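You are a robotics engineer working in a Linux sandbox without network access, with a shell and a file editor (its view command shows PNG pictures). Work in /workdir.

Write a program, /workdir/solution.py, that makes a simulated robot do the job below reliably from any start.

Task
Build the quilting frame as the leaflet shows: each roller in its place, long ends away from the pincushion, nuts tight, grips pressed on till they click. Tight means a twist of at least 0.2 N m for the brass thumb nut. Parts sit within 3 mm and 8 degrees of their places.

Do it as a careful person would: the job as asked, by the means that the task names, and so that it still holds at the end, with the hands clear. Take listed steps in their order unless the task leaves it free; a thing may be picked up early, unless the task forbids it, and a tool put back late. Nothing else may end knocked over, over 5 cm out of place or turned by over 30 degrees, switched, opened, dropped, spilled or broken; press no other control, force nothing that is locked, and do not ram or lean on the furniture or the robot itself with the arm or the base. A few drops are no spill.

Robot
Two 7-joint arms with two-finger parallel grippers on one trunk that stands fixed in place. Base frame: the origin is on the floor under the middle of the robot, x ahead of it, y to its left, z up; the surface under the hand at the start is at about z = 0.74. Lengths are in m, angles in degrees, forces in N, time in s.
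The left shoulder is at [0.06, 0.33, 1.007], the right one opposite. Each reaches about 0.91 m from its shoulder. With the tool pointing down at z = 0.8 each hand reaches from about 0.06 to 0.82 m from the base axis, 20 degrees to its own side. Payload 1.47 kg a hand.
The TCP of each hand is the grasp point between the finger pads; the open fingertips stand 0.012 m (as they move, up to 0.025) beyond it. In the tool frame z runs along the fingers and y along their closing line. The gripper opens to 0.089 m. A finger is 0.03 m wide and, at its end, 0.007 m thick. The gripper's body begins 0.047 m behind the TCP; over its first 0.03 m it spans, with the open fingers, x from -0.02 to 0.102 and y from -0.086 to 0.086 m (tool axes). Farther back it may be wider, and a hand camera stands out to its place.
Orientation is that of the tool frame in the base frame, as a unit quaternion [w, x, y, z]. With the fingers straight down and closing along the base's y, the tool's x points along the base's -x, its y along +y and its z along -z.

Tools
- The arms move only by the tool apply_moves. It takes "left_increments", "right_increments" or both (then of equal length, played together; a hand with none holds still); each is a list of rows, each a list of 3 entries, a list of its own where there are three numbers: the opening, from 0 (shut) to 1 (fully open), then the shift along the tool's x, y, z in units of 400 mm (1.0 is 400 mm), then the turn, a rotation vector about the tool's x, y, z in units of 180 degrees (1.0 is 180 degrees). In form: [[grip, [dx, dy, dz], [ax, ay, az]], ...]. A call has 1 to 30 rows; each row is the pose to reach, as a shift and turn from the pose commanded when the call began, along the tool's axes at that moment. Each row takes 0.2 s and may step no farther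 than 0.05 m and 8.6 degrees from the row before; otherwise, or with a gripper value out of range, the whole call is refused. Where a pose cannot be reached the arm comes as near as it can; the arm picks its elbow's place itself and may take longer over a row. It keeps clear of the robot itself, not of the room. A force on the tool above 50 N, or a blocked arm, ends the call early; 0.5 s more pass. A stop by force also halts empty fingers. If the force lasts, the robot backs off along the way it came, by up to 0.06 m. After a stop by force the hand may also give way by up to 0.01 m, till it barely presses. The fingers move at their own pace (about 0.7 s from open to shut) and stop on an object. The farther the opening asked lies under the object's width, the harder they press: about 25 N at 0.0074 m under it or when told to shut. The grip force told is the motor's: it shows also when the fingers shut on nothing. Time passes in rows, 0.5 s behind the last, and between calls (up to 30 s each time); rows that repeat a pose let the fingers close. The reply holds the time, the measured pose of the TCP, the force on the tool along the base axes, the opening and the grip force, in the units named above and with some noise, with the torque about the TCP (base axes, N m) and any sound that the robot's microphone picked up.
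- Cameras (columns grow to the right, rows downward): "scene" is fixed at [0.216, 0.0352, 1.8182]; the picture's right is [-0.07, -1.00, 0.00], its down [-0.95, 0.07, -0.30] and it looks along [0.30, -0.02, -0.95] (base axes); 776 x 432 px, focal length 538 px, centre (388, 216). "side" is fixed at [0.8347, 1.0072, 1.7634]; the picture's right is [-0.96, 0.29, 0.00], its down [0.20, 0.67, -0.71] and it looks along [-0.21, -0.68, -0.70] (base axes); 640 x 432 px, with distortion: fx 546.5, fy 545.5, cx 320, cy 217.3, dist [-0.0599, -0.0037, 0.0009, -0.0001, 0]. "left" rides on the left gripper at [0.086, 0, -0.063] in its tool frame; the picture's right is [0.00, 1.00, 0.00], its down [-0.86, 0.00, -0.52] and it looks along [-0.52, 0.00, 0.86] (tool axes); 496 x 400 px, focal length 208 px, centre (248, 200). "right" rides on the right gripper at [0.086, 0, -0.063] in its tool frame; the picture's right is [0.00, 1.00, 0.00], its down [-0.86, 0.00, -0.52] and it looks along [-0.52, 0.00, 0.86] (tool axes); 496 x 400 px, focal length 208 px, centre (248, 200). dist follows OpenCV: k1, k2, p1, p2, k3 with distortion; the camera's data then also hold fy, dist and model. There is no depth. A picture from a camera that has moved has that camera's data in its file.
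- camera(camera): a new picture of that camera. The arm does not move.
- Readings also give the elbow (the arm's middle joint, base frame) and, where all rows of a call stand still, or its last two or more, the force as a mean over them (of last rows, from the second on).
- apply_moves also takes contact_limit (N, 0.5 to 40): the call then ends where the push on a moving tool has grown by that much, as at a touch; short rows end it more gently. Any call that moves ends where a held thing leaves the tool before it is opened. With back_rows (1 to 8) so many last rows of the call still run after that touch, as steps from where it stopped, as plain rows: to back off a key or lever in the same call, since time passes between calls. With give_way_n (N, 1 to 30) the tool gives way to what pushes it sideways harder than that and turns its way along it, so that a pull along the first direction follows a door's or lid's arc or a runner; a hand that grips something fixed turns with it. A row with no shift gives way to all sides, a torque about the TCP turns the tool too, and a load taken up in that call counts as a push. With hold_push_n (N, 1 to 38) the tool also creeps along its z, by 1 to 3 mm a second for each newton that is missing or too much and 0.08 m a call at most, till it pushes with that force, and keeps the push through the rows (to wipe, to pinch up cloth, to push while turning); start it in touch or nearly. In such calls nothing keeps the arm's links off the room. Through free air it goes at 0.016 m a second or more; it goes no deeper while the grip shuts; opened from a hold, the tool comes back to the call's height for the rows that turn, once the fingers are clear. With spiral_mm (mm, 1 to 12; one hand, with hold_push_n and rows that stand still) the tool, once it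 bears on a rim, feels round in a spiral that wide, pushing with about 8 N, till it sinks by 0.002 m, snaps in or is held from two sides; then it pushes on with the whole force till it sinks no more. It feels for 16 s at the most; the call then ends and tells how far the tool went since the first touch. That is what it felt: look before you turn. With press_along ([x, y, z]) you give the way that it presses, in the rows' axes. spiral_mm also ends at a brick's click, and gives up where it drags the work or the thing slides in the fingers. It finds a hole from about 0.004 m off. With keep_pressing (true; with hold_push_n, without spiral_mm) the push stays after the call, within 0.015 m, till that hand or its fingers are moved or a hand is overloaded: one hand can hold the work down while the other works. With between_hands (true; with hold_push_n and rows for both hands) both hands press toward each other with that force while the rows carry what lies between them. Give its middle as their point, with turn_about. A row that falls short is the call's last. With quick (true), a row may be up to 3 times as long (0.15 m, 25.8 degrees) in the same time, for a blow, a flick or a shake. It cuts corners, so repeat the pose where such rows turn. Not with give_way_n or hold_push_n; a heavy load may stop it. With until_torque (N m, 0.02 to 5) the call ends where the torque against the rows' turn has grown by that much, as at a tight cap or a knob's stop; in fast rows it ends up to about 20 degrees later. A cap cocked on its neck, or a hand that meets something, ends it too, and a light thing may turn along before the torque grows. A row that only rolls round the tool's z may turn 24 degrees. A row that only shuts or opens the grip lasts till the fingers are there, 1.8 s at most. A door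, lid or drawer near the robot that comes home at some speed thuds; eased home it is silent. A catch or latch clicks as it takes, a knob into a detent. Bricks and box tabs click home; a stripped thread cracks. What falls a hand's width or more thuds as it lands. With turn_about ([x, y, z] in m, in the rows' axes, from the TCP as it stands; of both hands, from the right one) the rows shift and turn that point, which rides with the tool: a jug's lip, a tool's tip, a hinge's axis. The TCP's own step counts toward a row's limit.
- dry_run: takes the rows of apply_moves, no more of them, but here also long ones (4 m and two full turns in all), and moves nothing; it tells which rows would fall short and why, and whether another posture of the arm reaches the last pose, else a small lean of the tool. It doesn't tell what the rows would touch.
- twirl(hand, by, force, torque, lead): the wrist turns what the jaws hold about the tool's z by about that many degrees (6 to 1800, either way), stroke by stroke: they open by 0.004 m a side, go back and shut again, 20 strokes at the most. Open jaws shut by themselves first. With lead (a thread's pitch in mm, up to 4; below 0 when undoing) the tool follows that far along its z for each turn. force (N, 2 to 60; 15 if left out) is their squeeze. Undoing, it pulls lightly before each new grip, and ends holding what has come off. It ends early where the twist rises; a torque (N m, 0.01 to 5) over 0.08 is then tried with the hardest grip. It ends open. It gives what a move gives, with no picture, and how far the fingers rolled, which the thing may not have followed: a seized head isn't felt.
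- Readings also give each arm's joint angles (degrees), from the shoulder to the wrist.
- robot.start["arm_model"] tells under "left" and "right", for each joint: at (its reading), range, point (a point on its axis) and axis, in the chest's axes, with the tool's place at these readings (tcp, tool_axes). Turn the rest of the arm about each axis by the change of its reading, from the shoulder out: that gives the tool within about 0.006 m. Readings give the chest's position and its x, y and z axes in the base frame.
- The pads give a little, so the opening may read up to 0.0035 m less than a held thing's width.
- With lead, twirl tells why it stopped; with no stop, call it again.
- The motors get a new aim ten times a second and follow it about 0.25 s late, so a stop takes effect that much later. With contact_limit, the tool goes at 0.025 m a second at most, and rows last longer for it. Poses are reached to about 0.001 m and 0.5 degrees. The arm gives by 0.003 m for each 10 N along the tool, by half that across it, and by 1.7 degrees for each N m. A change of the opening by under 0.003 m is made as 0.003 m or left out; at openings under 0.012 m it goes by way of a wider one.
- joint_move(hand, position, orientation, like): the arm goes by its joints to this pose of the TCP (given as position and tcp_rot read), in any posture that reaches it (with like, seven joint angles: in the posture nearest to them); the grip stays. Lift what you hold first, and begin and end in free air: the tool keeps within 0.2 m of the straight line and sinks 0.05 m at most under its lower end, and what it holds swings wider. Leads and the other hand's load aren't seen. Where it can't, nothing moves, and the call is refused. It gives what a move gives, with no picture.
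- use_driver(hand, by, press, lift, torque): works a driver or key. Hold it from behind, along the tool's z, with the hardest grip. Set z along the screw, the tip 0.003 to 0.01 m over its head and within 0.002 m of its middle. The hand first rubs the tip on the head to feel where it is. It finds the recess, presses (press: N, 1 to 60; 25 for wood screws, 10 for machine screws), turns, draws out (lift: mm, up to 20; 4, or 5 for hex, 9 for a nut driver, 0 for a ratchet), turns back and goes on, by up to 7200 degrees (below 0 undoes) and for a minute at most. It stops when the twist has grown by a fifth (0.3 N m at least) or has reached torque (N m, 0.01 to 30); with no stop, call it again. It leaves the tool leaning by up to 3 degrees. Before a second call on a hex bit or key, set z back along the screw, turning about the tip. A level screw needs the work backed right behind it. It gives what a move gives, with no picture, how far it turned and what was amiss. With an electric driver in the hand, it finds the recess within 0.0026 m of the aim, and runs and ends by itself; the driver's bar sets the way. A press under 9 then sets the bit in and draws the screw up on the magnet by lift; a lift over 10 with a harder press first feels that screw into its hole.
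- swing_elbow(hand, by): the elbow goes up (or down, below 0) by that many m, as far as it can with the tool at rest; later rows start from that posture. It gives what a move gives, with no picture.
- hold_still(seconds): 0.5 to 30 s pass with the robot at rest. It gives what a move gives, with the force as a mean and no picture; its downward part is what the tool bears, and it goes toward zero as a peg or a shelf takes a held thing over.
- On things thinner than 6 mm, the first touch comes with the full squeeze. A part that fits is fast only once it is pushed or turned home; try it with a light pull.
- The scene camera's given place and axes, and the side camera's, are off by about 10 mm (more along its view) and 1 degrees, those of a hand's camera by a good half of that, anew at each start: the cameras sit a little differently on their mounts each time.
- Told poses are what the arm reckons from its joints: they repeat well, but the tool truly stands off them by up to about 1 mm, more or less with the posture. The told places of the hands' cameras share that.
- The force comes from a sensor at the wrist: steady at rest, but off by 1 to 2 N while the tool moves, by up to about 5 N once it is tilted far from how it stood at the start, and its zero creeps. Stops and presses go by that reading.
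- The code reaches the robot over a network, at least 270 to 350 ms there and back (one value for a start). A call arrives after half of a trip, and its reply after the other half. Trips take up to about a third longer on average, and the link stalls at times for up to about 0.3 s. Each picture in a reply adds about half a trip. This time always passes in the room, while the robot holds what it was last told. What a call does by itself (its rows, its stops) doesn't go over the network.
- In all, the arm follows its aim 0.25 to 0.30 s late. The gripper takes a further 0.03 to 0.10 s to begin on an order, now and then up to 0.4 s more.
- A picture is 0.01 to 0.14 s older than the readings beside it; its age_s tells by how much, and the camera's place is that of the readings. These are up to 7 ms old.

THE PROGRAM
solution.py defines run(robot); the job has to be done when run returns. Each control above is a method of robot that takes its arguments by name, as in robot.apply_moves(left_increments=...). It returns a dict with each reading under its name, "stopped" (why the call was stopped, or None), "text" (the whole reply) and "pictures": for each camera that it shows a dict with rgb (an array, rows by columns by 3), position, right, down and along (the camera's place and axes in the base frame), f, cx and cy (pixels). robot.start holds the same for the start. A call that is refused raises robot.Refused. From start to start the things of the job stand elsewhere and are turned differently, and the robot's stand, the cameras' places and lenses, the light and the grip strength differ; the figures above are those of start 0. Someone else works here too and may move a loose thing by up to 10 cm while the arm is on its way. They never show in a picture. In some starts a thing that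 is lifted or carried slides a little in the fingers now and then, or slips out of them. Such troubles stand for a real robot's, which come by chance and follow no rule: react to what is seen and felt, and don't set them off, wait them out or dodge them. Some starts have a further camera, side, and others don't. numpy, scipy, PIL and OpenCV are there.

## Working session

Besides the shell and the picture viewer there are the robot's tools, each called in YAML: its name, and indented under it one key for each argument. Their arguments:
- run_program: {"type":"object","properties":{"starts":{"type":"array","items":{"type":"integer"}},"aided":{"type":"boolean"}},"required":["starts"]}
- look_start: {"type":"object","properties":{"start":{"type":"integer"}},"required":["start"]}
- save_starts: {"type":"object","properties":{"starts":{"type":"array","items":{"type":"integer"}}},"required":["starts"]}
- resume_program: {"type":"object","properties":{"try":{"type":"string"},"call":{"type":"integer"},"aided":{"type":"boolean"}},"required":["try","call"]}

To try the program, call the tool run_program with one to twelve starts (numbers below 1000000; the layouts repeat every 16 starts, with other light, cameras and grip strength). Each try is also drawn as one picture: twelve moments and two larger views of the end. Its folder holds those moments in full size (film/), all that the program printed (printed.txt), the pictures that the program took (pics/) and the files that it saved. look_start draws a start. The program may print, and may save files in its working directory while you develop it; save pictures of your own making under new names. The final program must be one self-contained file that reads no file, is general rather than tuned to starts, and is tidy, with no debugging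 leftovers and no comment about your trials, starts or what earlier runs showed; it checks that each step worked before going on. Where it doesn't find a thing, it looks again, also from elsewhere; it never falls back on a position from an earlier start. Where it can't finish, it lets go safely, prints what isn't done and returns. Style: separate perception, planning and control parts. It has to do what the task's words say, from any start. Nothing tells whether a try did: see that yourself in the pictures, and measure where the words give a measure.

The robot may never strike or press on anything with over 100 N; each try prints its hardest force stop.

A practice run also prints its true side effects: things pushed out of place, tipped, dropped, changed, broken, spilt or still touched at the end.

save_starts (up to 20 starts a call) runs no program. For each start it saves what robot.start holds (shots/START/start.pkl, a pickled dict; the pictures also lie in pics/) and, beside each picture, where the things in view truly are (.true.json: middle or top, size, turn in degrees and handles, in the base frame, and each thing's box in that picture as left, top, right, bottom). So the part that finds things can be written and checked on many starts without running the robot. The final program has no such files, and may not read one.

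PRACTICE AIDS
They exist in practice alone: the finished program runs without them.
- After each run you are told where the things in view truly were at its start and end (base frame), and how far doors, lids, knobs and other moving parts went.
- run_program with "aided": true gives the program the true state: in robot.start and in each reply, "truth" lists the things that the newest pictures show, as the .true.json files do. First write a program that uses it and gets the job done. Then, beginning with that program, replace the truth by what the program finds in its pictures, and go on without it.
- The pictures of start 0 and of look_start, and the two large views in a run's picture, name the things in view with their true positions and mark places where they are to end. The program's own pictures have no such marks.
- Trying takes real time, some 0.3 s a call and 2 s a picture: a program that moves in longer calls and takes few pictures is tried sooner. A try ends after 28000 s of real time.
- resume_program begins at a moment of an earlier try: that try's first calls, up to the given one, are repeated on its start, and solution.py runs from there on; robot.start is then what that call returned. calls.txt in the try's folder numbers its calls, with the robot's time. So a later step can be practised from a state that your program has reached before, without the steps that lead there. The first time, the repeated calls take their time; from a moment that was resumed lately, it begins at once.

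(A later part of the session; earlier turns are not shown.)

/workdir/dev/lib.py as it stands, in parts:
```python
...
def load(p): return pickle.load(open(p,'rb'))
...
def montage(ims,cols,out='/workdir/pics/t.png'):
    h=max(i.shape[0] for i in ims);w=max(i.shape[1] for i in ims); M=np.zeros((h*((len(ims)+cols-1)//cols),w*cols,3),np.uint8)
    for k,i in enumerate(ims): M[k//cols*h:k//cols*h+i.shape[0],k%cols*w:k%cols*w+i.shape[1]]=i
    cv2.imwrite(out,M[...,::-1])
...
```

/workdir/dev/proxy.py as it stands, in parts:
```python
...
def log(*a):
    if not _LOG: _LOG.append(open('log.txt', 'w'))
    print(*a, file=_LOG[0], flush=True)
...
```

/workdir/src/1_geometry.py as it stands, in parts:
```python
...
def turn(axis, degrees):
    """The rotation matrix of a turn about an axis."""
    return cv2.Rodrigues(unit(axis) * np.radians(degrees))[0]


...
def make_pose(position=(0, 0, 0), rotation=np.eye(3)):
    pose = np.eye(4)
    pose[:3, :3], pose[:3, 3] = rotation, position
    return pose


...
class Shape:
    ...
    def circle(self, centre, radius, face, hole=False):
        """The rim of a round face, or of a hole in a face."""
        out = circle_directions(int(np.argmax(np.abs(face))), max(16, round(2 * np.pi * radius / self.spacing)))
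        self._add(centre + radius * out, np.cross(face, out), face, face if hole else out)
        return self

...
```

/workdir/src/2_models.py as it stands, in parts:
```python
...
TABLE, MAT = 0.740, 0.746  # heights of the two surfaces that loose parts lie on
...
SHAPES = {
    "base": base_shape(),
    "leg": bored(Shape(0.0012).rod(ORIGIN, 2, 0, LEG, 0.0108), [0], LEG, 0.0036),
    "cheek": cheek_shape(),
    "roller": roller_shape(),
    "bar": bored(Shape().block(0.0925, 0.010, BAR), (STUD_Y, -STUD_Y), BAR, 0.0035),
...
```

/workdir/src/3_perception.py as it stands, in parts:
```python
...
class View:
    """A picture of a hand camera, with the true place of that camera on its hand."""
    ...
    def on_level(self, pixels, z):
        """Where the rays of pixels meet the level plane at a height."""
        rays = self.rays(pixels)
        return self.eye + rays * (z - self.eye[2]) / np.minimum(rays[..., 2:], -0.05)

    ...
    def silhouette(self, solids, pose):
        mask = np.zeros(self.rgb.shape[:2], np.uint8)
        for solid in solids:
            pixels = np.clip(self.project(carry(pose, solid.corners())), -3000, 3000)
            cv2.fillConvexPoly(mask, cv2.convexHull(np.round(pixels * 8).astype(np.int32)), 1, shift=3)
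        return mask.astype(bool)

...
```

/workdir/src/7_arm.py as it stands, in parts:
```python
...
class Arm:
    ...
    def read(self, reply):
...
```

```bash
cd /workdir; cat > dev/t1.py <<'E'
exec(open('dev/lib.py').read())
import json
M=load('dev/mounts.pkl')
S={}; 
def T(s):
    out={}
    for f in glob.glob(f'shots/{s}/pics/*.true.json'):
        for t in json.load(open(f))['things']: out[(t['name'],tuple(t['centre']))]=t
    return list(out.values())
rng=np.random.default_rng(0)
for s in (1,3,4,5,7,8,10,13):
    run=f'runs/005_start{s}'; th=T(s); b=[t for t in th if 'base' in t['name']][0]; bx,by=b['centre'][:2]
    if s==13: bx,by=0.657,0.038
    for side in ('left','right'):
        for f in sorted(glob.glob(f'{run}/{side}*.pkl')):
            v=View(load(f),M[run,side],0.0888); H,W=v.rgb.shape[:2]; px=np.stack(np.meshgrid(np.arange(W),np.arange(H)),-1)
            g=v.on_level(px,MAT); free=~ndimage.binary_dilation(v.fingers,iterations=3); sil={}
            for t in th:
                k=[k for k in SHAPES if k in t['name']][0]
                if k=='roller': pose=make_pose(np.array(t['centre'])-0.007*X); k2={23:'white',29:'green',35:'blue'}[round((t['centre'][1]-by)*100)]; m=v.silhouette(SHAPES[k].solids[:1],pose)
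                else: pose=make_pose((*t['centre'][:2],t['foot_top_z'][0]),turn(Z,t['yaw']+90*(k in('cheek','bar')))); k2=k; m=v.silhouette(SHAPES[k].solids[2:] if k=='pincushion' else SHAPES[k].solids,pose)
                if t['tilt']<10 or k=='roller': sil.setdefault(k2,np.zeros((H,W),bool)); sil[k2]|=m
            anyp=ndimage.binary_dilation(np.any(list(sil.values()),0),iterations=3)
            mat=(g[...,0]>bx-0.22)&(g[...,0]<bx+0.09)&(g[...,1]>by-0.42)&(g[...,1]<by+0.38)&free&~anyp
            tab=(g[...,0]>bx-0.26)&(g[...,0]<bx+0.05)&(((g[...,1]<by-0.44)&(g[...,1]>by-0.58))|((g[...,1]>by+0.42)&(g[...,1]<by+0.55))|((g[...,0]<bx-0.23)&(abs(g[...,1]-by)<0.4)))&free&~anyp
            ref=np.median(v.smooth[mat],0); S.setdefault('ref',[]).append(ref[None])
            n=(v.smooth+4)/(ref+4); F=np.stack([np.log(n[...,0]/n[...,1]),np.log(n[...,1]/n[...,2]),np.log(n[...,1])],-1)
            for k,m in list(sil.items())+[('mat',mat),('table',tab)]:
                m=ndimage.binary_erosion(m,iterations=2)&free
                if k=='base': m&=~ndimage.binary_dilation(np.any([x for q,x in sil.items() if q!='base'],0),iterations=2)
                x=F[m]
                if len(x): S.setdefault(k,[]).append(x[rng.choice(len(x),min(len(x),300),replace=False)])
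S={k:np.concatenate(x) for k,x in S.items()}
for k,x in S.items(): print(k,len(x),*[np.percentile(x[:,i],[3,15,50,85,97]).round(2) for i in range(3)])
pickle.dump(S,open('dev/col.pkl','wb'))
im=np.full((700,1500,3),255,np.uint8)
cols=dict(table=(230,200,120),base=(255,150,0),mat=(150,150,150),cheek=(255,0,255),leg=(120,50,20),bar=(180,80,60),nut=(200,200,0),pincushion=(255,0,0),white=(0,255,255),green=(0,200,0),blue=(0,0,255))
for k,c in cols.items():
    x=S[k][rng.choice(len(S[k]),2500)]
    for a in x:
        cv2.circle(im,(int(200+a[0]*450),int(500-a[1]*250)),1,c,-1); cv2.circle(im,(int(1000+a[1]*250),int(200-a[2]*250)),1,c,-1)
montage([im],1)
E
python dev/t1.py
```

```text
ref 152 [ 93.99 103.88 119.57 132.57 144.21] [ 92.01 103.31 118.92 134.94 145.22] [ 85.87  98.95 117.44 135.62 149.62]
base 45600 [0.13 0.18 0.21 0.23 0.25] [0.23 0.28 0.32 0.36 0.4 ] [-0.65  0.21  0.38  0.5   0.59]
leg 44310 [0.1  0.2  0.28 0.35 0.48] [0.05 0.11 0.19 0.29 0.49] [-1.67 -1.29 -0.97 -0.36 -0.13]
green 25127 [-0.47 -0.45 -0.41 -0.25  0.02] [0.13 0.29 0.4  0.44 0.46] [-0.68 -0.32 -0.03  0.14  0.28]
white 26200 [0.03 0.04 0.05 0.06 0.11] [0.03 0.05 0.06 0.08 0.13] [-0.25  0.18  0.42  0.57  0.67]
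blue 22076 [-0.28 -0.26 -0.22 -0.11  0.  ] [-0.44 -0.42 -0.38 -0.22  0.14] [-1.08 -0.79 -0.44 -0.13  0.24]
pincushion 28697 [0.6  0.79 0.89 0.96 1.  ] [-0.02 -0.01  0.01  0.02  0.04] [-1.16 -0.89 -0.66 -0.44 -0.16]
nut 36349 [0.07 0.23 0.29 0.37 0.53] [0.35 0.76 1.02 1.24 1.67] [-1.27 -0.65 -0.24  0.17  0.58]
mat 45600 [-0.02 -0.01 -0.    0.01  0.05] [-0.03 -0.01 -0.    0.01  0.05] [-0.61 -0.26  0.01  0.13  0.25]
table 45600 [0.08 0.23 0.26 0.29 0.31] [0.08 0.33 0.37 0.42 0.46] [-0.83 -0.16  0.07  0.27  0.4 ]
cheek 29310 [0.17 0.19 0.22 0.26 0.33] [0.22 0.27 0.32 0.39 0.51] [-0.87 -0.61  0.14  0.39  0.52]
bar 25839 [0.13 0.25 0.32 0.36 0.42] [0.05 0.17 0.26 0.31 0.44] [-1.38 -0.99 -0.48 -0.27  0.12]
```

View /workdir/pics/t.png

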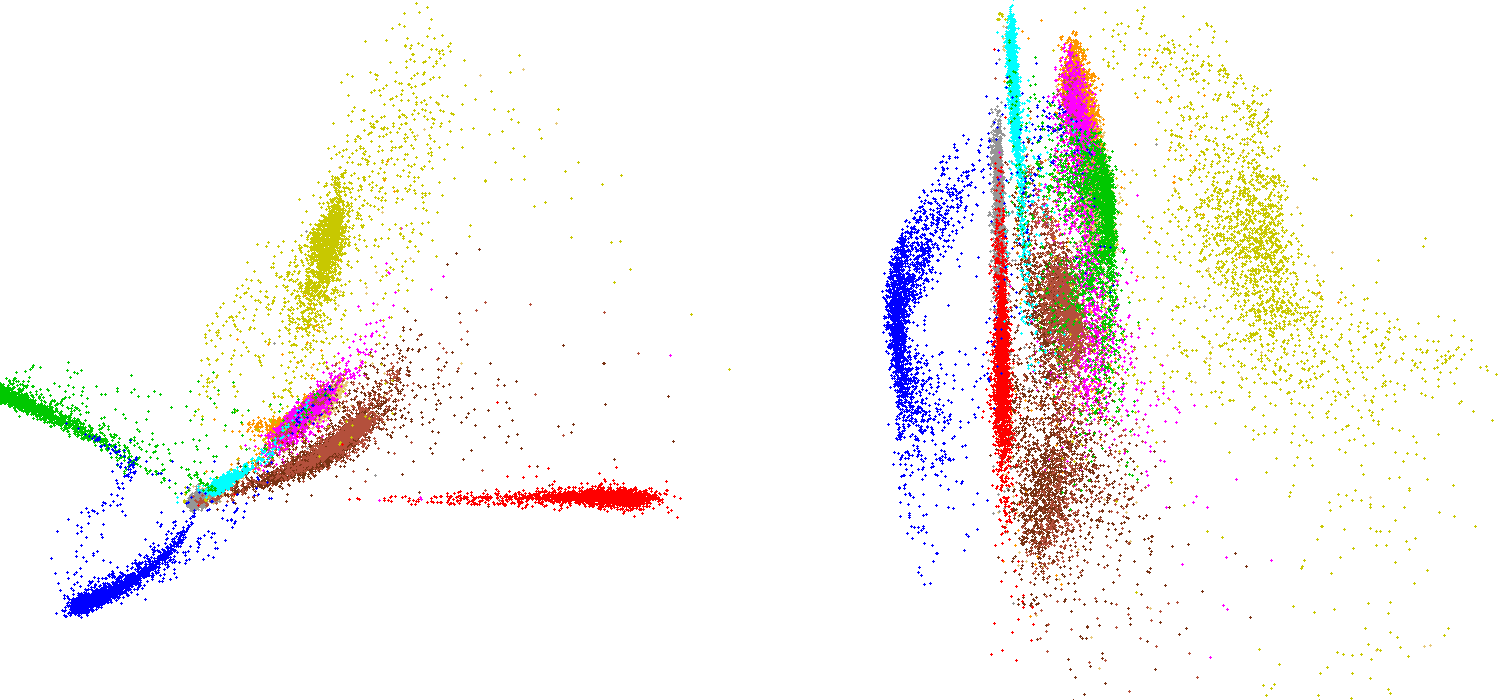

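```bash
cd /workdir; ls; wc -l src/* dev/*.py; cat dev/mk.sh; cat src/1_geometry.py src/2_models.py
```

```text
__pycache__
dev
pics
runs
shots
solution.py
src
start0
  238 src/1_geometry.py
   94 src/2_models.py
  182 src/3_perception.py
   88 src/5_kinematics.py
   81 src/7_arm.py
   43 dev/ba.py
   42 dev/base0.py
    8 dev/exp1.py
   82 dev/exp_lib.py
   52 dev/fing.py
   15 dev/geo.py
   32 dev/kin0.py
   18 dev/lib.py
   78 dev/meas.py
   10 dev/mont.py
   33 dev/proxy.py
   42 dev/t1.py
 1138 total
#!/bin/bash
cd /workdir; cat src/[1-9]*.py "$@" > solution.py; python -m py_compile solution.py
"""Builds the quilting frame: legs, cheeks, rollers, top bars, nuts, grips and pincushion.

The file has five parts: geometry, the models of the parts and the hand, perception (pictures to
poses), planning (poses to grasps and arm postures) and control (moves and the steps of the job).
Lengths are in metres, angles in degrees, and poses are 4 x 4 matrices in the robot's base frame.
"""
import itertools
from dataclasses import dataclass, field

import cv2
import numpy as np
from scipy import ndimage
from scipy.spatial.transform import Rotation

cv2.setNumThreads(1)

# ======================================================================================
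# Geometry
# ======================================================================================

X, Y, Z = np.eye(3)


def unit(v):
    v = np.asarray(v, float)
    return v / np.maximum(np.linalg.norm(v, axis=-1, keepdims=True), 1e-12)


def norm(v):
    return float(np.linalg.norm(v))


def turn(axis, degrees):
    """The rotation matrix of a turn about an axis."""
    return cv2.Rodrigues(unit(axis) * np.radians(degrees))[0]


def turn_vector(rotation):
    return Rotation.from_matrix(rotation).as_rotvec(degrees=True)


def angle_between(a, b):
    return float(np.degrees(np.arccos(np.clip(unit(a) @ unit(b), -1, 1))))


def shortest_turn(a, b):
    """The smallest rotation that takes the direction a to b."""
    axis = np.cross(a, b)
    if norm(axis) < 1e-9:
        axis = np.cross(a, X if abs(unit(a)[0]) < 0.9 else Y)
    return turn(axis, angle_between(a, b))


def heading(v):
    return float(np.degrees(np.arctan2(v[1], v[0])))


def wrap(degrees):
    return (degrees + 180) % 360 - 180


def make_pose(position=(0, 0, 0), rotation=np.eye(3)):
    pose = np.eye(4)
    pose[:3, :3], pose[:3, 3] = rotation, position
    return pose


def inverse(pose):
    return make_pose(-pose[:3, :3].T @ pose[:3, 3], pose[:3, :3].T)


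def carry(pose, points):
    """Points given in the frame of a pose, expressed in that pose's parent frame."""
    return np.asarray(points, float) @ pose[:3, :3].T + pose[:3, 3]


def shifted(pose, shift):
    return make_pose(pose[:3, 3] + shift, pose[:3, :3])


def turned(pose, rotation, about):
    return make_pose(about + rotation @ (pose[:3, 3] - about), rotation @ pose[:3, :3])


def between(a, b, share):
    """The pose at a share of the straight way from a to b."""
    twist = turn_vector(b[:3, :3] @ a[:3, :3].T)
    return make_pose(a[:3, 3] + share * (b[:3, 3] - a[:3, 3]), turn(twist, share * norm(twist)) @ a[:3, :3])


def gap(a, b):
    """The distance and the angle between two poses."""
    return norm(a[:3, 3] - b[:3, 3]), norm(turn_vector(a[:3, :3].T @ b[:3, :3]))


def nearest_on_way(poses, point):
    """The pose on the straight pieces between poses that lies nearest to a point."""
    found = []
    for a, b in zip(poses, poses[1:]):
        piece = b[:3, 3] - a[:3, 3]
        found.append(between(a, b, np.clip((point - a[:3, 3]) @ piece / max(piece @ piece, 1e-12), 0, 1)))
    return min(found, key=lambda pose: norm(pose[:3, 3] - point))


class Solid:
    """A box, or a cylinder along one of the axes, between two corners."""

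    def __init__(self, low, high, axis=None):
        self.centre = (np.array(low, float) + high) / 2
        self.half = np.abs(np.array(high, float) - low) / 2
        self.axis = axis
        self.across = [i for i in range(3) if i != axis]

    def distance(self, points):
        """Signed distance from the surface."""
        d = points - self.centre
        if self.axis is None:
            q = np.abs(d) - self.half
        else:
            radial = np.hypot(d[..., self.across[0]], d[..., self.across[1]]) - self.half[self.across[0]]
            q = np.stack([radial, np.abs(d[..., self.axis]) - self.half[self.axis]], -1)
        return np.linalg.norm(np.maximum(q, 0), axis=-1) + np.minimum(q.max(-1), 0)

    def hides(self, eye, points, skin=0.0004):
        """Whether the solid, less a thin skin, stands between the eye and each point."""
        o, d, half = eye - self.centre, points - eye + 1e-12, self.half - skin
        slabs = np.sort([(-half - o) / d, (half - o) / d], axis=0)
        near, far = slabs[0].max(-1), slabs[1].min(-1)
        if self.axis is not None:
            o, d = o[self.across], d[:, self.across]
            a, b = (d * d).sum(-1), d @ o
            root = np.sqrt(np.maximum(b * b - a * (o @ o - half[self.across[0]] ** 2), 0))
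            near, far = np.maximum(near, (-b - root) / a), np.minimum(far, (-b + root) / a)
        return (near < far) & (near < 1) & (far > 0)

    def corners(self):
        """Points whose convex hull is the solid."""
        if self.axis is None:
            return self.centre + self.half * np.array(list(itertools.product((-1, 1), repeat=3)))
        ring = circle_directions(self.axis, 20)
        return self.centre + self.half * np.r_[ring + np.eye(3)[self.axis], ring - np.eye(3)[self.axis]]

    def skin(self, spacing):
        """Points spread over the surface."""
        grid = [np.linspace(-1, 1, max(2, int(np.ceil(2 * h / spacing)) + 1)) for h in self.half]
        p = np.stack(np.meshgrid(*grid), -1).reshape(-1, 3)
        p = p[np.abs(p).max(1) == 1]
        if self.axis is not None:
            p[:, self.across] /= np.maximum(1, np.linalg.norm(p[:, self.across], axis=1, keepdims=True))
        return self.centre + self.half * p


def circle_directions(axis, count):
    a = np.linspace(0, 2 * np.pi, count, endpoint=False)
    return np.roll(np.c_[np.zeros(count), np.cos(a), np.sin(a)], axis, 1)


class Shape:
    """Solids, with the edges that show in a picture: points, tangents and the two faces that meet."""

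    def __init__(self, spacing=0.002):
        self.spacing = spacing
        self.solids, self.flanks = [], []
        self.edges = np.zeros((0, 4, 3))

    def _add(self, *columns):
        self.edges = np.r_[self.edges, np.stack(np.broadcast_arrays(*columns), 1)]

    def _along(self, a, b, spacing=None):
        count = max(1, round(norm(np.subtract(b, a)) / (spacing or self.spacing)))
        return a + np.subtract(b, a) * (np.arange(count)[:, None] + 0.5) / count

    def line(self, a, b, face, other_face):
        self._add(self._along(np.array(a, float), b), unit(np.subtract(b, a)), face, other_face)
        return self

    def circle(self, centre, radius, face, hole=False):
        """The rim of a round face, or of a hole in a face."""
        out = circle_directions(int(np.argmax(np.abs(face))), max(16, round(2 * np.pi * radius / self.spacing)))
        self._add(centre + radius * out, np.cross(face, out), face, face if hole else out)
        return self

    def rod(self, centre, axis, start, end, radius, rims=(True, True), spacing=None):
        """A cylinder along a coordinate axis, from start to end on that axis."""
        along = np.eye(3)[axis]
        a, b = centre + along * start, centre + along * end
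        self.solids.append(Solid(a - radius * (1 - along), b + radius * (1 - along), axis))
        self.flanks.append((self._along(a, b, spacing), along, radius))
        for point, face, shown in zip((a, b), (-along, along), rims):
            if shown:
                self.circle(point, radius, face)
        return self

    def prism(self, profile, half_width):
        """The edges of an anticlockwise (x, z) polygon that is drawn out along y."""
        corners = [np.array([x, 0, z]) for x, z in profile]
        sides = list(zip(corners, corners[1:] + corners[:1]))
        faces = [unit(np.cross(Y, b - a)) for a, b in sides]
        for k, (a, b) in enumerate(sides):
            self.line(a - half_width * Y, a + half_width * Y, faces[k], faces[k - 1])
            for side in (Y, -Y):
                self.line(a + half_width * side, b + half_width * side, faces[k], side)
        return self

    def block(self, half_length, half_width, height):
        self.solids.append(Solid((-half_length, -half_width, 0), (half_length, half_width, height)))
        profile = [(-half_length, 0), (half_length, 0), (half_length, height), (-half_length, height)]
        return self.prism(profile, half_width)

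    def outline(self, eye):
        """The points and tangents of the edges that can be seen from an eye in the shape's frame."""
        points, tangents, face, other_face = self.edges.transpose(1, 0, 2)
        sight = unit(eye - points)
        facing = np.maximum((sight * face).sum(1), (sight * other_face).sum(1)) > 0.03
        points, tangents = [points[facing]], [tangents[facing]]
        for spine, along, radius in self.flanks:
            toward = eye - spine[0] - along * ((eye - spine[0]) @ along)
            c = radius / max(norm(toward), 1e-9)
            if c < 0.7:
                for side in (1, -1):
                    out = c * unit(toward) + side * np.sqrt(1 - c * c) * np.cross(along, unit(toward))
                    points.append(spine + radius * out)
                    tangents.append(np.tile(side * along, (len(spine), 1)))
        points, tangents = np.concatenate(points), np.concatenate(tangents)
        seen = ~self.hides(eye, points)
        return points[seen], tangents[seen]

    def hides(self, eye, points, skin=0.0004):
        hidden = np.zeros(len(points), bool)
        for solid in self.solids:
            hidden |= solid.hides(eye, points, skin)
        return hidden

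    def distance(self, points):
        return np.min([solid.distance(points) for solid in self.solids], axis=0)

    def corners(self):
        return np.concatenate([solid.corners() for solid in self.solids])


# ======================================================================================
# Models of the hand and of the parts
# ======================================================================================

FULL_OPENING = 0.0888
TOLD_MOUNT = make_pose((0.086, 0, -0.063), turn(Y, -31.12) @ turn(Z, 90))
# Straight stretches of the outline of one open finger, in mm in the tool frame.
FINGER_LINES = (((-12.46, 43.54, -23), (-12.46, 43.54, 6)), ((-9, 43.86, 10.06), (10.5, 43.86, 10.06)),
                ((16.07, 47, 9.66), (16.07, 50.3, 9.66)), ((17.27, 50.14, 8.5), (17.27, 50.14, -3.5)),
                ((10.11, 56.46, -8), (10.11, 56.46, -24)))


def tip_length(opening):
    """How far the fingertips stand beyond the TCP: they swing on parallel links."""
    return np.sqrt(0.055 ** 2 - (opening / 2 - 0.009) ** 2) - 0.031


def finger_solids(opening):
    """Pads, fingers and links of both sides, in the tool frame."""
    y, z = opening / 2, tip_length(opening)
    one_side = (((-0.016, y, z - 0.017), (0.016, y + 0.007, z)),
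                ((-0.016, y, z - 0.040), (0.016, y + 0.012, z - 0.017)),
                ((-0.019, y + 0.001, z - 0.055), (0.019, y + 0.027, z - 0.038)),
                ((-0.020, max(0.012, y - 0.02), -0.085), (0.020, max(0.062, y + 0.042), z - 0.055)))
    return [Solid(np.multiply(low, (1, s, 1)), np.multiply(high, (1, s, 1))) for low, high in one_side for s in (1, -1)]


PALM_SOLIDS = (Solid((-0.039, -0.062, -0.150), (0.039, 0.062, -0.080)),
               Solid((-0.046, -0.046, -0.300), (0.046, 0.046, -0.150), 2),
               Solid((0.066, -0.020, -0.090), (0.106, 0.020, -0.045)),
               Solid((0.035, -0.010, -0.150), (0.095, 0.010, -0.090)))
ORIGIN = np.zeros(3)

TABLE, MAT = 0.740, 0.746  # heights of the two surfaces that loose parts lie on
BOARD, LEG, CHEEK, BAR, NUT, GRIP = 0.020, 0.040, 0.034, 0.012, 0.015, 0.020  # heights of the parts
STUD_TOP = 0.122
# The base's frame: its origin is under the board's middle, and x points away from the ring.
STUD_X, STUD_Y = (-0.080, 0.140), 0.0782
RING_X = -0.130
NOTCH_PITCH, NOTCH = 0.046, 0.012
AXLE_Z = BOARD + LEG + CHEEK - NOTCH + 0.005
SHORT_END, LONG_END = 0.1225, 0.1365  # from the middle of a roller's body
GRIP_SOCKET = 0.014


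def base_shape():
    shape = Shape(0.003).block(0.160, 0.095, BOARD - 0.002)
    # The board's lower edges merge with its shadow.
    shape.edges = shape.edges[shape.edges[:, 0, 2] > 0.001]
    for x, y in itertools.product(STUD_X, (STUD_Y, -STUD_Y)):
        shape.rod(np.array([x, y, 0]), 2, BOARD, STUD_TOP, 0.0028, (False, False))
    return shape.circle(np.array([RING_X, 0, BOARD + 0.0023]), 0.0252, Z)


def cheek_shape():
    ends = [0.0925] + [x + d for x in (NOTCH_PITCH, 0, -NOTCH_PITCH) for d in (NOTCH / 2, -NOTCH / 2)] + [-0.0925]
    teeth = list(zip(ends[::2], ends[1::2]))
    top = [p for a, b in teeth for p in ((a, CHEEK - NOTCH), (a, CHEEK), (b, CHEEK), (b, CHEEK - NOTCH))]
    shape = Shape().prism([(-0.0925, 0), (0.0925, 0)] + top[1:-1], 0.010)
    shape.solids = [Solid((-0.0925, -0.010, 0), (0.0925, 0.010, CHEEK - NOTCH))]
    shape.solids += [Solid((a, -0.010, 0), (b, 0.010, CHEEK)) for a, b in teeth]
    return bored(shape, (STUD_Y, -STUD_Y), CHEEK, 0.0035)


def bored(shape, places, height, radius):
    for x in places:
        shape.circle(x * X + height * Z, radius, Z, hole=True).circle(x * X, radius, -Z, hole=True)
    return shape


def roller_shape():
    shape = Shape(0.003).rod(ORIGIN, 0, -0.089, 0.089, 0.013)
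    shape.rod(ORIGIN, 0, -0.0987, -0.089, 0.012, (True, False)).rod(ORIGIN, 0, 0.089, 0.0987, 0.012, (False, True))
    return shape.rod(ORIGIN, 0, -SHORT_END, -0.0987, 0.005, (True, False)).rod(ORIGIN, 0, 0.0987, LONG_END, 0.005, (False, True))


def pincushion_shape():
    shape = Shape(0.0015).rod(ORIGIN, 2, 0, 0.020, 0.020)
    shape.solids += [Solid((-r, -r, 0.019), (r, r, z), 2) for r, z in ((0.018, 0.027), (0.014, 0.033), (0.008, 0.037))]
    return shape


SHAPES = {
    "base": base_shape(),
    "leg": bored(Shape(0.0012).rod(ORIGIN, 2, 0, LEG, 0.0108), [0], LEG, 0.0036),
    "cheek": cheek_shape(),
    "roller": roller_shape(),
    "bar": bored(Shape().block(0.0925, 0.010, BAR), (STUD_Y, -STUD_Y), BAR, 0.0035),
    "nut": bored(Shape(0.0012).rod(ORIGIN, 2, 0.005, NUT, 0.0125).rod(ORIGIN, 2, 0, 0.005, 0.008, (True, False)), [0], NUT, 0.0034),
    "grip": Shape(0.0015).rod(ORIGIN, 2, 0, 0.018, 0.0158).circle(ORIGIN, 0.005, -Z, hole=True),
    "pincushion": pincushion_shape(),
}
```

```bash
cd /workdir; cat src/3_perception.py src/5_kinematics.py src/7_arm.py
```

```text
# ======================================================================================
# Perception
# ======================================================================================

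class View:
    """A picture of a hand camera, with the true place of that camera on its hand."""

    def __init__(self, picture, mount, opening):
        axes = np.c_[picture["right"], picture["down"], picture["along"]]
        told = make_pose(picture["position"], Rotation.from_matrix(axes).as_matrix())
        self.tool = told @ inverse(TOLD_MOUNT)
        self.focal = picture["f"]
        self.centre = np.array([picture["cx"], picture["cy"]]) - 0.5
        self.rgb = np.asarray(picture["rgb"], np.float32)
        self.smooth = cv2.GaussianBlur(self.rgb, (0, 0), 0.6)
        self.opening = opening
        self.set_mount(mount)

    def set_mount(self, mount):
        self.pose = self.tool @ mount
        self.eye = self.pose[:3, 3]
        self.fingers = self.silhouette(finger_solids(self.opening) + [PALM_SOLIDS[0]], self.tool)

    def in_camera(self, points):
        return (points - self.eye) @ self.pose[:3, :3]

    def project(self, points):
        p = self.in_camera(points)
        return self.centre + self.focal * p[..., :2] / np.maximum(p[..., 2:], 0.005)

    def rays(self, pixels):
        p = (np.asarray(pixels, float) - self.centre) / self.focal
        return np.concatenate([p, np.ones_like(p[..., :1])], -1) @ self.pose[:3, :3].T

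    def on_level(self, pixels, z):
        """Where the rays of pixels meet the level plane at a height."""
        rays = self.rays(pixels)
        return self.eye + rays * (z - self.eye[2]) / np.minimum(rays[..., 2:], -0.05)

    def inside(self, pixels, border=2):
        return np.all((pixels > border) & (pixels < np.array(self.rgb.shape[1::-1]) - 1 - border), -1)

    def silhouette(self, solids, pose):
        mask = np.zeros(self.rgb.shape[:2], np.uint8)
        for solid in solids:
            pixels = np.clip(self.project(carry(pose, solid.corners())), -3000, 3000)
            cv2.fillConvexPoly(mask, cv2.convexHull(np.round(pixels * 8).astype(np.int32)), 1, shift=3)
        return mask.astype(bool)

    def clear_of_hand(self, points, skin=-0.0008):
        """Whether each point lies in the picture and is not hidden by the fingers."""
        to_tool = inverse(self.tool)
        eye, local = carry(to_tool, self.eye), carry(to_tool, points)
        clear = self.inside(self.project(points), 3) & (self.in_camera(points)[:, 2] > 0.02)
        for solid in finger_solids(self.opening) + [PALM_SOLIDS[0]]:
            clear &= ~solid.hides(eye, local, skin)
        return clear

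    def normals(self, points, tangents):
        """The pixels of edge points and the directions across the edges there."""
        pixels = self.project(points)
        along = unit(self.project(points + 1e-4 * tangents) - pixels)
        return pixels, np.stack([-along[..., 1], along[..., 0]], -1)

    def find_edges(self, pixels, normals, reach):
        """For each pixel the offset along its normal to the best edge, and that edge's contrast."""
        steps = np.arange(-reach - 1.5, reach + 1.6, 0.5)
        profile = 0
        for aside in (-0.8, 0, 0.8):
            at = (pixels + aside * normals[:, ::-1] * (1, -1))[:, None] + normals[:, None] * steps[:, None]
            at = at.astype(np.float32)
            profile = profile + cv2.remap(self.smooth, at[..., 0], at[..., 1], cv2.INTER_CUBIC, borderMode=cv2.BORDER_REPLICATE) / 3
        contrast = np.linalg.norm(profile[:, 4:] - profile[:, :-4], axis=2) / np.sqrt(3)
        before, here, after, steps = contrast[:, :-2], contrast[:, 1:-1], contrast[:, 2:], steps[3:-3]
        merit = ((here >= before) & (here > after)) * np.sqrt(here) * np.exp(-0.5 * (steps / reach) ** 2)
        rows, best = np.arange(len(pixels)), merit.argmax(1)
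        a, b, c = before[rows, best], here[rows, best], after[rows, best]
        offsets = steps[best] + 0.25 * np.clip((c - a) / np.maximum(2 * b - a - c, 1e-6), -1, 1)
        return offsets, np.where(merit[rows, best] > 0, b, 0)


MIN_CONTRAST = 5.0


def edge_rows(view, points, pixels, normals, about):
    """How each edge point moves across its edge in the picture when its body shifts and turns."""
    depth = view.in_camera(points)[:, 2:]
    slope = (view.focal * normals @ view.pose[:3, :2].T - ((pixels - view.centre) * normals).sum(1, keepdims=True) * view.pose[:3, 2]) / depth
    return np.c_[slope, np.cross(points - about, slope)]


def robust_step(rows, offsets, weights, information, pull, scale):
    """The shift and turn that best explain the edges' offsets, with a prior and outliers set aside."""
    step = np.zeros(6)
    for softness in (3 * scale, 1.5 * scale, scale, scale):
        w = weights / (1 + ((offsets - rows @ step) / softness) ** 2) ** 2
        normal = (rows.T * w) @ rows + information
        step = np.linalg.solve(normal, (rows.T * w) @ offsets + information @ pull)
    return step


def apply_step(pose, step, about):
    return shifted(turned(pose, cv2.Rodrigues(step[3:])[0], about), step[:3])


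def visible_edges(view, shape, pose, others=()):
    points, tangents = shape.outline(carry(inverse(pose), view.eye))
    points, tangents = carry(pose, points), tangents @ pose[:3, :3].T
    seen = view.clear_of_hand(points)
    for other, other_pose in others:
        to_other = inverse(other_pose)
        seen &= ~other.hides(carry(to_other, view.eye), carry(to_other, points), -0.0005)
    return points[seen], tangents[seen]


@dataclass
class Fit:
    pose: np.ndarray
    support: float  # the share of the visible outline that lies on edges in the pictures
    count: int  # how many outline points were visible


def fit_shape(views, shape, pose, spread, reaches=(6, 3, 2, 1.5), axes=np.eye(3), others=(), prior=None):
    """Moves a shape till its outline lies on the pictures' edges.

    spread tells how far off the prior pose may be, along the given axes (m) and about them (degrees).
    others are (shape, pose) pairs that may hide it.
    """
    prior = pose if prior is None else prior
    middle = shape.corners().mean(0)
    frame = np.kron(np.eye(2), axes)
    information = frame @ np.diag(np.r_[spread[:3], np.radians(spread[3:])] ** -2.0) @ frame.T
    support, count = 0.0, 0
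    for reach in reaches:
        about, found = carry(pose, middle), []
        for view in views:
            points, tangents = visible_edges(view, shape, pose, others)
            if len(points):
                pixels, normals = view.normals(points, tangents)
                found.append((edge_rows(view, points, pixels, normals, about), *view.find_edges(pixels, normals, reach)))
        if not found:
            return Fit(pose, 0.0, 0)
        rows, offsets, contrast = (np.concatenate(column) for column in zip(*found))
        pull = np.r_[carry(prior, middle) - about, np.radians(turn_vector(prior[:3, :3] @ pose[:3, :3].T))]
        weights = (contrast > MIN_CONTRAST) * np.minimum(contrast / 20, 1)
        step = robust_step(rows, offsets, weights, information, pull, max(0.7, reach / 2.5))
        pose = apply_step(pose, step, about)
        on_edge = (np.abs(offsets - rows @ step) < 0.9) * np.clip(contrast / MIN_CONTRAST - 0.8, 0, 1)
        support, count = float(on_edge.mean()), len(rows)
    return Fit(pose, support, count)


def calibrate_mount(pictures):
    """Finds how a camera sits on its hand from the outline of the open fingers in a few pictures."""
    brightest = np.max([np.asarray(p["rgb"]) for p in pictures], axis=0)
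    mean = np.mean([np.asarray(p["rgb"], np.float32) for p in pictures], axis=0)
    view = View(dict(pictures[0], rgb=mean), TOLD_MOUNT, FULL_OPENING)
    view.pose, view.eye = TOLD_MOUNT, TOLD_MOUNT[:3, 3]
    lines = [(np.multiply(a, (1e-3, s * 1e-3, 1e-3)), np.multiply(b, (1e-3, s * 1e-3, 1e-3)))[::s] for a, b in FINGER_LINES for s in (1, -1)]
    spread = [np.linspace(a, b, max(3, int(norm(b - a) / 0.0008))) for a, b in lines]
    points = np.concatenate(spread)
    tangents = np.concatenate([np.tile(unit(p[-1] - p[0]), (len(p), 1)) for p in spread])

    dark = cv2.GaussianBlur((brightest.max(2) < 75).astype(np.float32), (0, 0), 1.5)
    shifts = np.array(list(itertools.product(np.arange(-0.020, 0.0201, 0.002), repeat=3)))
    pixels, normals = view.normals(points[::4] + shifts[:, None], tangents[::4])
    sides = [cv2.remap(dark, *np.float32(pixels + 3 * s * normals).transpose(2, 0, 1), cv2.INTER_LINEAR) for s in (1, -1)]
    hand = make_pose(shifts[(sides[0] - sides[1]).mean(1).argmax()])

    information = np.diag(np.r_[[0.01] * 3, np.radians([1.0] * 3)] ** -2.0)
    for reach in (6, 5, 4, 3, 2, 2):
        moved = carry(hand, points)
        pixels, normals = view.normals(moved, tangents @ hand[:3, :3].T)
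        offsets, contrast = view.find_edges(pixels, normals, reach)
        rows = edge_rows(view, moved, pixels, normals, view.eye)
        pull = np.r_[view.eye - carry(hand, view.eye), -np.radians(turn_vector(hand[:3, :3]))]
        weights = 10 * view.inside(pixels) * np.clip(contrast / 20 - 0.5, 0, 1)
        step = robust_step(rows, offsets, weights, information, pull, reach / 4)
        hand = apply_step(hand, step, view.eye)
    return inverse(hand) @ TOLD_MOUNT, float(np.mean(np.abs(offsets - rows @ step) < 0.6))


# ======================================================================================
# Planning
# ======================================================================================

def spin_y(a):
    c, s, o = np.cos(a), np.sin(a), np.zeros_like(a)
    return np.moveaxis(np.array([[c, o, s], [o, o + 1, o], [-s, o, c]]), (0, 1), (-2, -1))


def spin_z(a):
    c, s, o = np.cos(a), np.sin(a), np.zeros_like(a)
    return np.moveaxis(np.array([[c, -s, o], [s, c, o], [o, o, o + 1]]), (0, 1), (-2, -1))


def tool_rotation(toward, tilt=0):
    """Fingers down, the camera on the side of a heading, and the fingers leaning that way by tilt."""
    return turn(Z, toward) @ turn(Y, -tilt) @ np.diag([1.0, -1, -1])


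class Kinematics:
    """One arm: its joints turn about z, y, z, y, z, y, z of an arm that stands straight up."""

    def __init__(self, start, side):
        model = start["arm_model"][side]
        self.outward = 1 if side == "left" else -1
        self.limits = np.array(model["range"])
        points, axes = np.array(model["point"] + [model["tcp"]]), unit(model["axis"])
        tool = np.array(model["tool_axes"]).T
        for k, reading in enumerate(model["at"]):
            back = turn(axes[k], -reading)
            points[k:], axes[k:], tool = (points[k:] - points[k]) @ back.T + points[k], axes[k:] @ back.T, back @ tool
        self.signs = np.round(axes[:, 1] + axes[:, 2])
        self.shoulder = points[0] + start["chest position"]
        self.upper, self.fore, self.hand = (points[[3, 5, 7]] - points[[0, 3, 5]]) * (1, 0, 1)
        self.flange = np.round(tool)

    def _frames(self, joints):
        q = np.moveaxis(np.radians(joints) * self.signs, -1, 0)
        upper = spin_z(q[0]) @ spin_y(q[1]) @ spin_z(q[2])
        fore = upper @ spin_y(q[3])
        hand = fore @ spin_z(q[4]) @ spin_y(q[5])
        elbow = self.shoulder + upper @ self.upper
        return elbow, fore, elbow + fore @ self.fore, hand, spin_z(q[6])

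    def forward(self, joints):
        _, _, wrist, hand, roll = self._frames(joints)
        return make_pose(wrist + hand @ self.hand, hand @ roll @ self.flange)

    def spheres(self, joints):
        """Centres and radii of balls that cover the elbow, the forearm and the wrist."""
        elbow, fore, wrist, hand, _ = self._frames(joints)
        side, along = self.outward * fore[..., 1], fore[..., 2]
        centres = [elbow, elbow + 0.075 * side, wrist - 0.24 * along + 0.05 * side, wrist - 0.13 * along,
                   wrist + 0.04 * hand[..., 1], wrist - 0.04 * hand[..., 1], wrist + hand @ (self.hand * X)]
        return np.stack(centres, -2), np.array([0.065, 0.055, 0.055, 0.055, 0.052, 0.052, 0.055])

    def postures(self, pose, margin=5):
        """Joint angles that reach a pose, one set for every degree of the last joint that has any."""
        roll = np.radians(np.arange(-170.0, 170.1))
        hand = pose[:3, :3] @ self.flange.T @ spin_z(-roll)
        span = pose[:3, 3] - hand @ self.hand - self.shoulder
        a, b = norm(self.upper), norm(self.fore)
        bend = ((span ** 2).sum(1) - a * a - b * b) / (2 * a * b)
        ok = np.abs(bend) < np.cos(np.radians(14))
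        roll, hand, span = roll[ok], hand[ok], span[ok]
        elbow = np.arccos(bend[ok]) + np.arctan2(*self.upper[::2]) - np.arctan2(*self.fore[::2])
        in_fore = spin_y(-elbow) @ self.upper + self.fore
        line = unit(span)
        cos_b, sin_b = unit(in_fore)[:, 2:], np.abs(unit(in_fore)[:, :1])
        skew = (hand[..., 1] * line).sum(1, keepdims=True)
        first = unit(hand[..., 1] - skew * line)
        cos_s = -cos_b * skew / np.maximum(sin_b * np.sqrt(np.maximum(1 - skew ** 2, 0)), 1e-9)
        sin_s = np.sqrt(np.maximum(1 - cos_s ** 2, 0))
        found = []
        for side in (1, -1):
            z = cos_b * line + sin_b * (cos_s * first + side * sin_s * np.cross(line, first))
            x = (span - in_fore[:, 2:] * z) / in_fore[:, :1]
            fore = np.stack([x, np.cross(z, x), z], -1)
            u, w = fore @ spin_y(-elbow), fore.transpose(0, 2, 1) @ hand
            for s in (1, -1):
                q = [np.arctan2(s * u[:, 1, 2], s * u[:, 0, 2]), s * np.arccos(np.clip(u[:, 2, 2], -1, 1)),
                     np.arctan2(s * u[:, 2, 1], -s * u[:, 2, 0]), elbow,
                     np.arctan2(-w[:, 0, 1], w[:, 1, 1]), np.arctan2(-w[:, 2, 0], w[:, 2, 2]), roll]
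                found.append(np.degrees(q).T[np.abs(cos_s[:, 0]) < 1] * self.signs)
        found = np.concatenate(found)
        return found[np.all((found > self.limits[:, 0] + margin) & (found < self.limits[:, 1] - margin), 1)]


# ======================================================================================
# Control
# ======================================================================================

class Setback(Exception):
    """A step did not work; it may be tried again."""


class Arm:
    """Moves one arm and keeps its latest readings."""

    def __init__(self, robot, side):
        self.robot, self.side = robot, side
        self.kinematics = Kinematics(robot.start, side)
        self.mount = TOLD_MOUNT
        self.asked_opening = FULL_OPENING
        self.read(robot.start)

    def read(self, reply):
        def own(name):
            return reply[f"{self.side}_{name}"]

        self.pose = make_pose(own("position"), Rotation.from_quat(np.roll(own("tcp_rot"), -1)).as_matrix())
        self.joints, self.opening = np.array(own("joint angles")), own("opening")
        self.force, self.torque = np.array(own("ft_force")), np.array(own("torque"))
        self.text = reply["text"]
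        return reply["stopped"]

    def row(self, pose, opening):
        step = inverse(self.pose) @ pose
        return [float(np.clip(opening / FULL_OPENING, 0, 1)), (step[:3, 3] / 0.4).tolist(), (turn_vector(step[:3, :3]) / 180).tolist()]

    def play(self, poses, openings=None, **options):
        """Plays one row for each pose and tells why the arm was stopped, if it was."""
        openings = openings or [self.asked_opening] * len(poses)
        for k in range(0, len(poses), 30):
            rows = [self.row(*step) for step in zip(poses[k:k + 30], openings[k:k + 30])]
            self.asked_opening = openings[k:k + 30][-1]
            start = self.pose
            stopped = self.read(self.robot.apply_moves(**{f"{self.side}_increments": rows}, **options))
            if stopped or "hold_push_n" in options:
                if stopped and "row's line" in stopped:
                    self.pose = nearest_on_way([start] + poses[k:k + 30], self.pose[:3, 3])
                return stopped
            self.measured, self.pose = self.pose, poses[k:k + 30][-1]
        return None

    def move(self, *targets, step=0.025, twist=7.0, **options):
        """Goes straight from pose to pose, by so much a row at most."""
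        poses = []
        for start, target in zip((self.pose,) + targets, targets):
            distance, angle = gap(start, target)
            count = max(1, int(np.ceil(max(distance / step, angle / twist))))
            poses += [between(start, target, (k + 1) / count) for k in range(count)]
        return self.play(poses, **options)

    def shift(self, by, **options):
        return self.move(shifted(self.pose, by), **options)

    def set_opening(self, opening):
        return self.play([self.pose] * 2, [opening] * 2)

    def swing_to(self, joints, pose=None):
        """Goes to a posture by the joints."""
        pose = self.kinematics.forward(joints) if pose is None else pose
        quaternion = np.roll(Rotation.from_matrix(pose[:3, :3]).as_quat(), 1)
        stopped = self.read(self.robot.joint_move(hand=self.side, position=pose[:3, 3].tolist(), orientation=quaternion.tolist(),
                                                  like=np.asarray(joints).tolist()))
        if not stopped:
            self.pose = pose
        return stopped

    def picture(self):
        return self.robot.camera(camera=self.side)["pictures"][self.side]

    def look(self):
        view = View(self.picture(), self.mount, self.opening)
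        self.pose = view.tool
        return view
```

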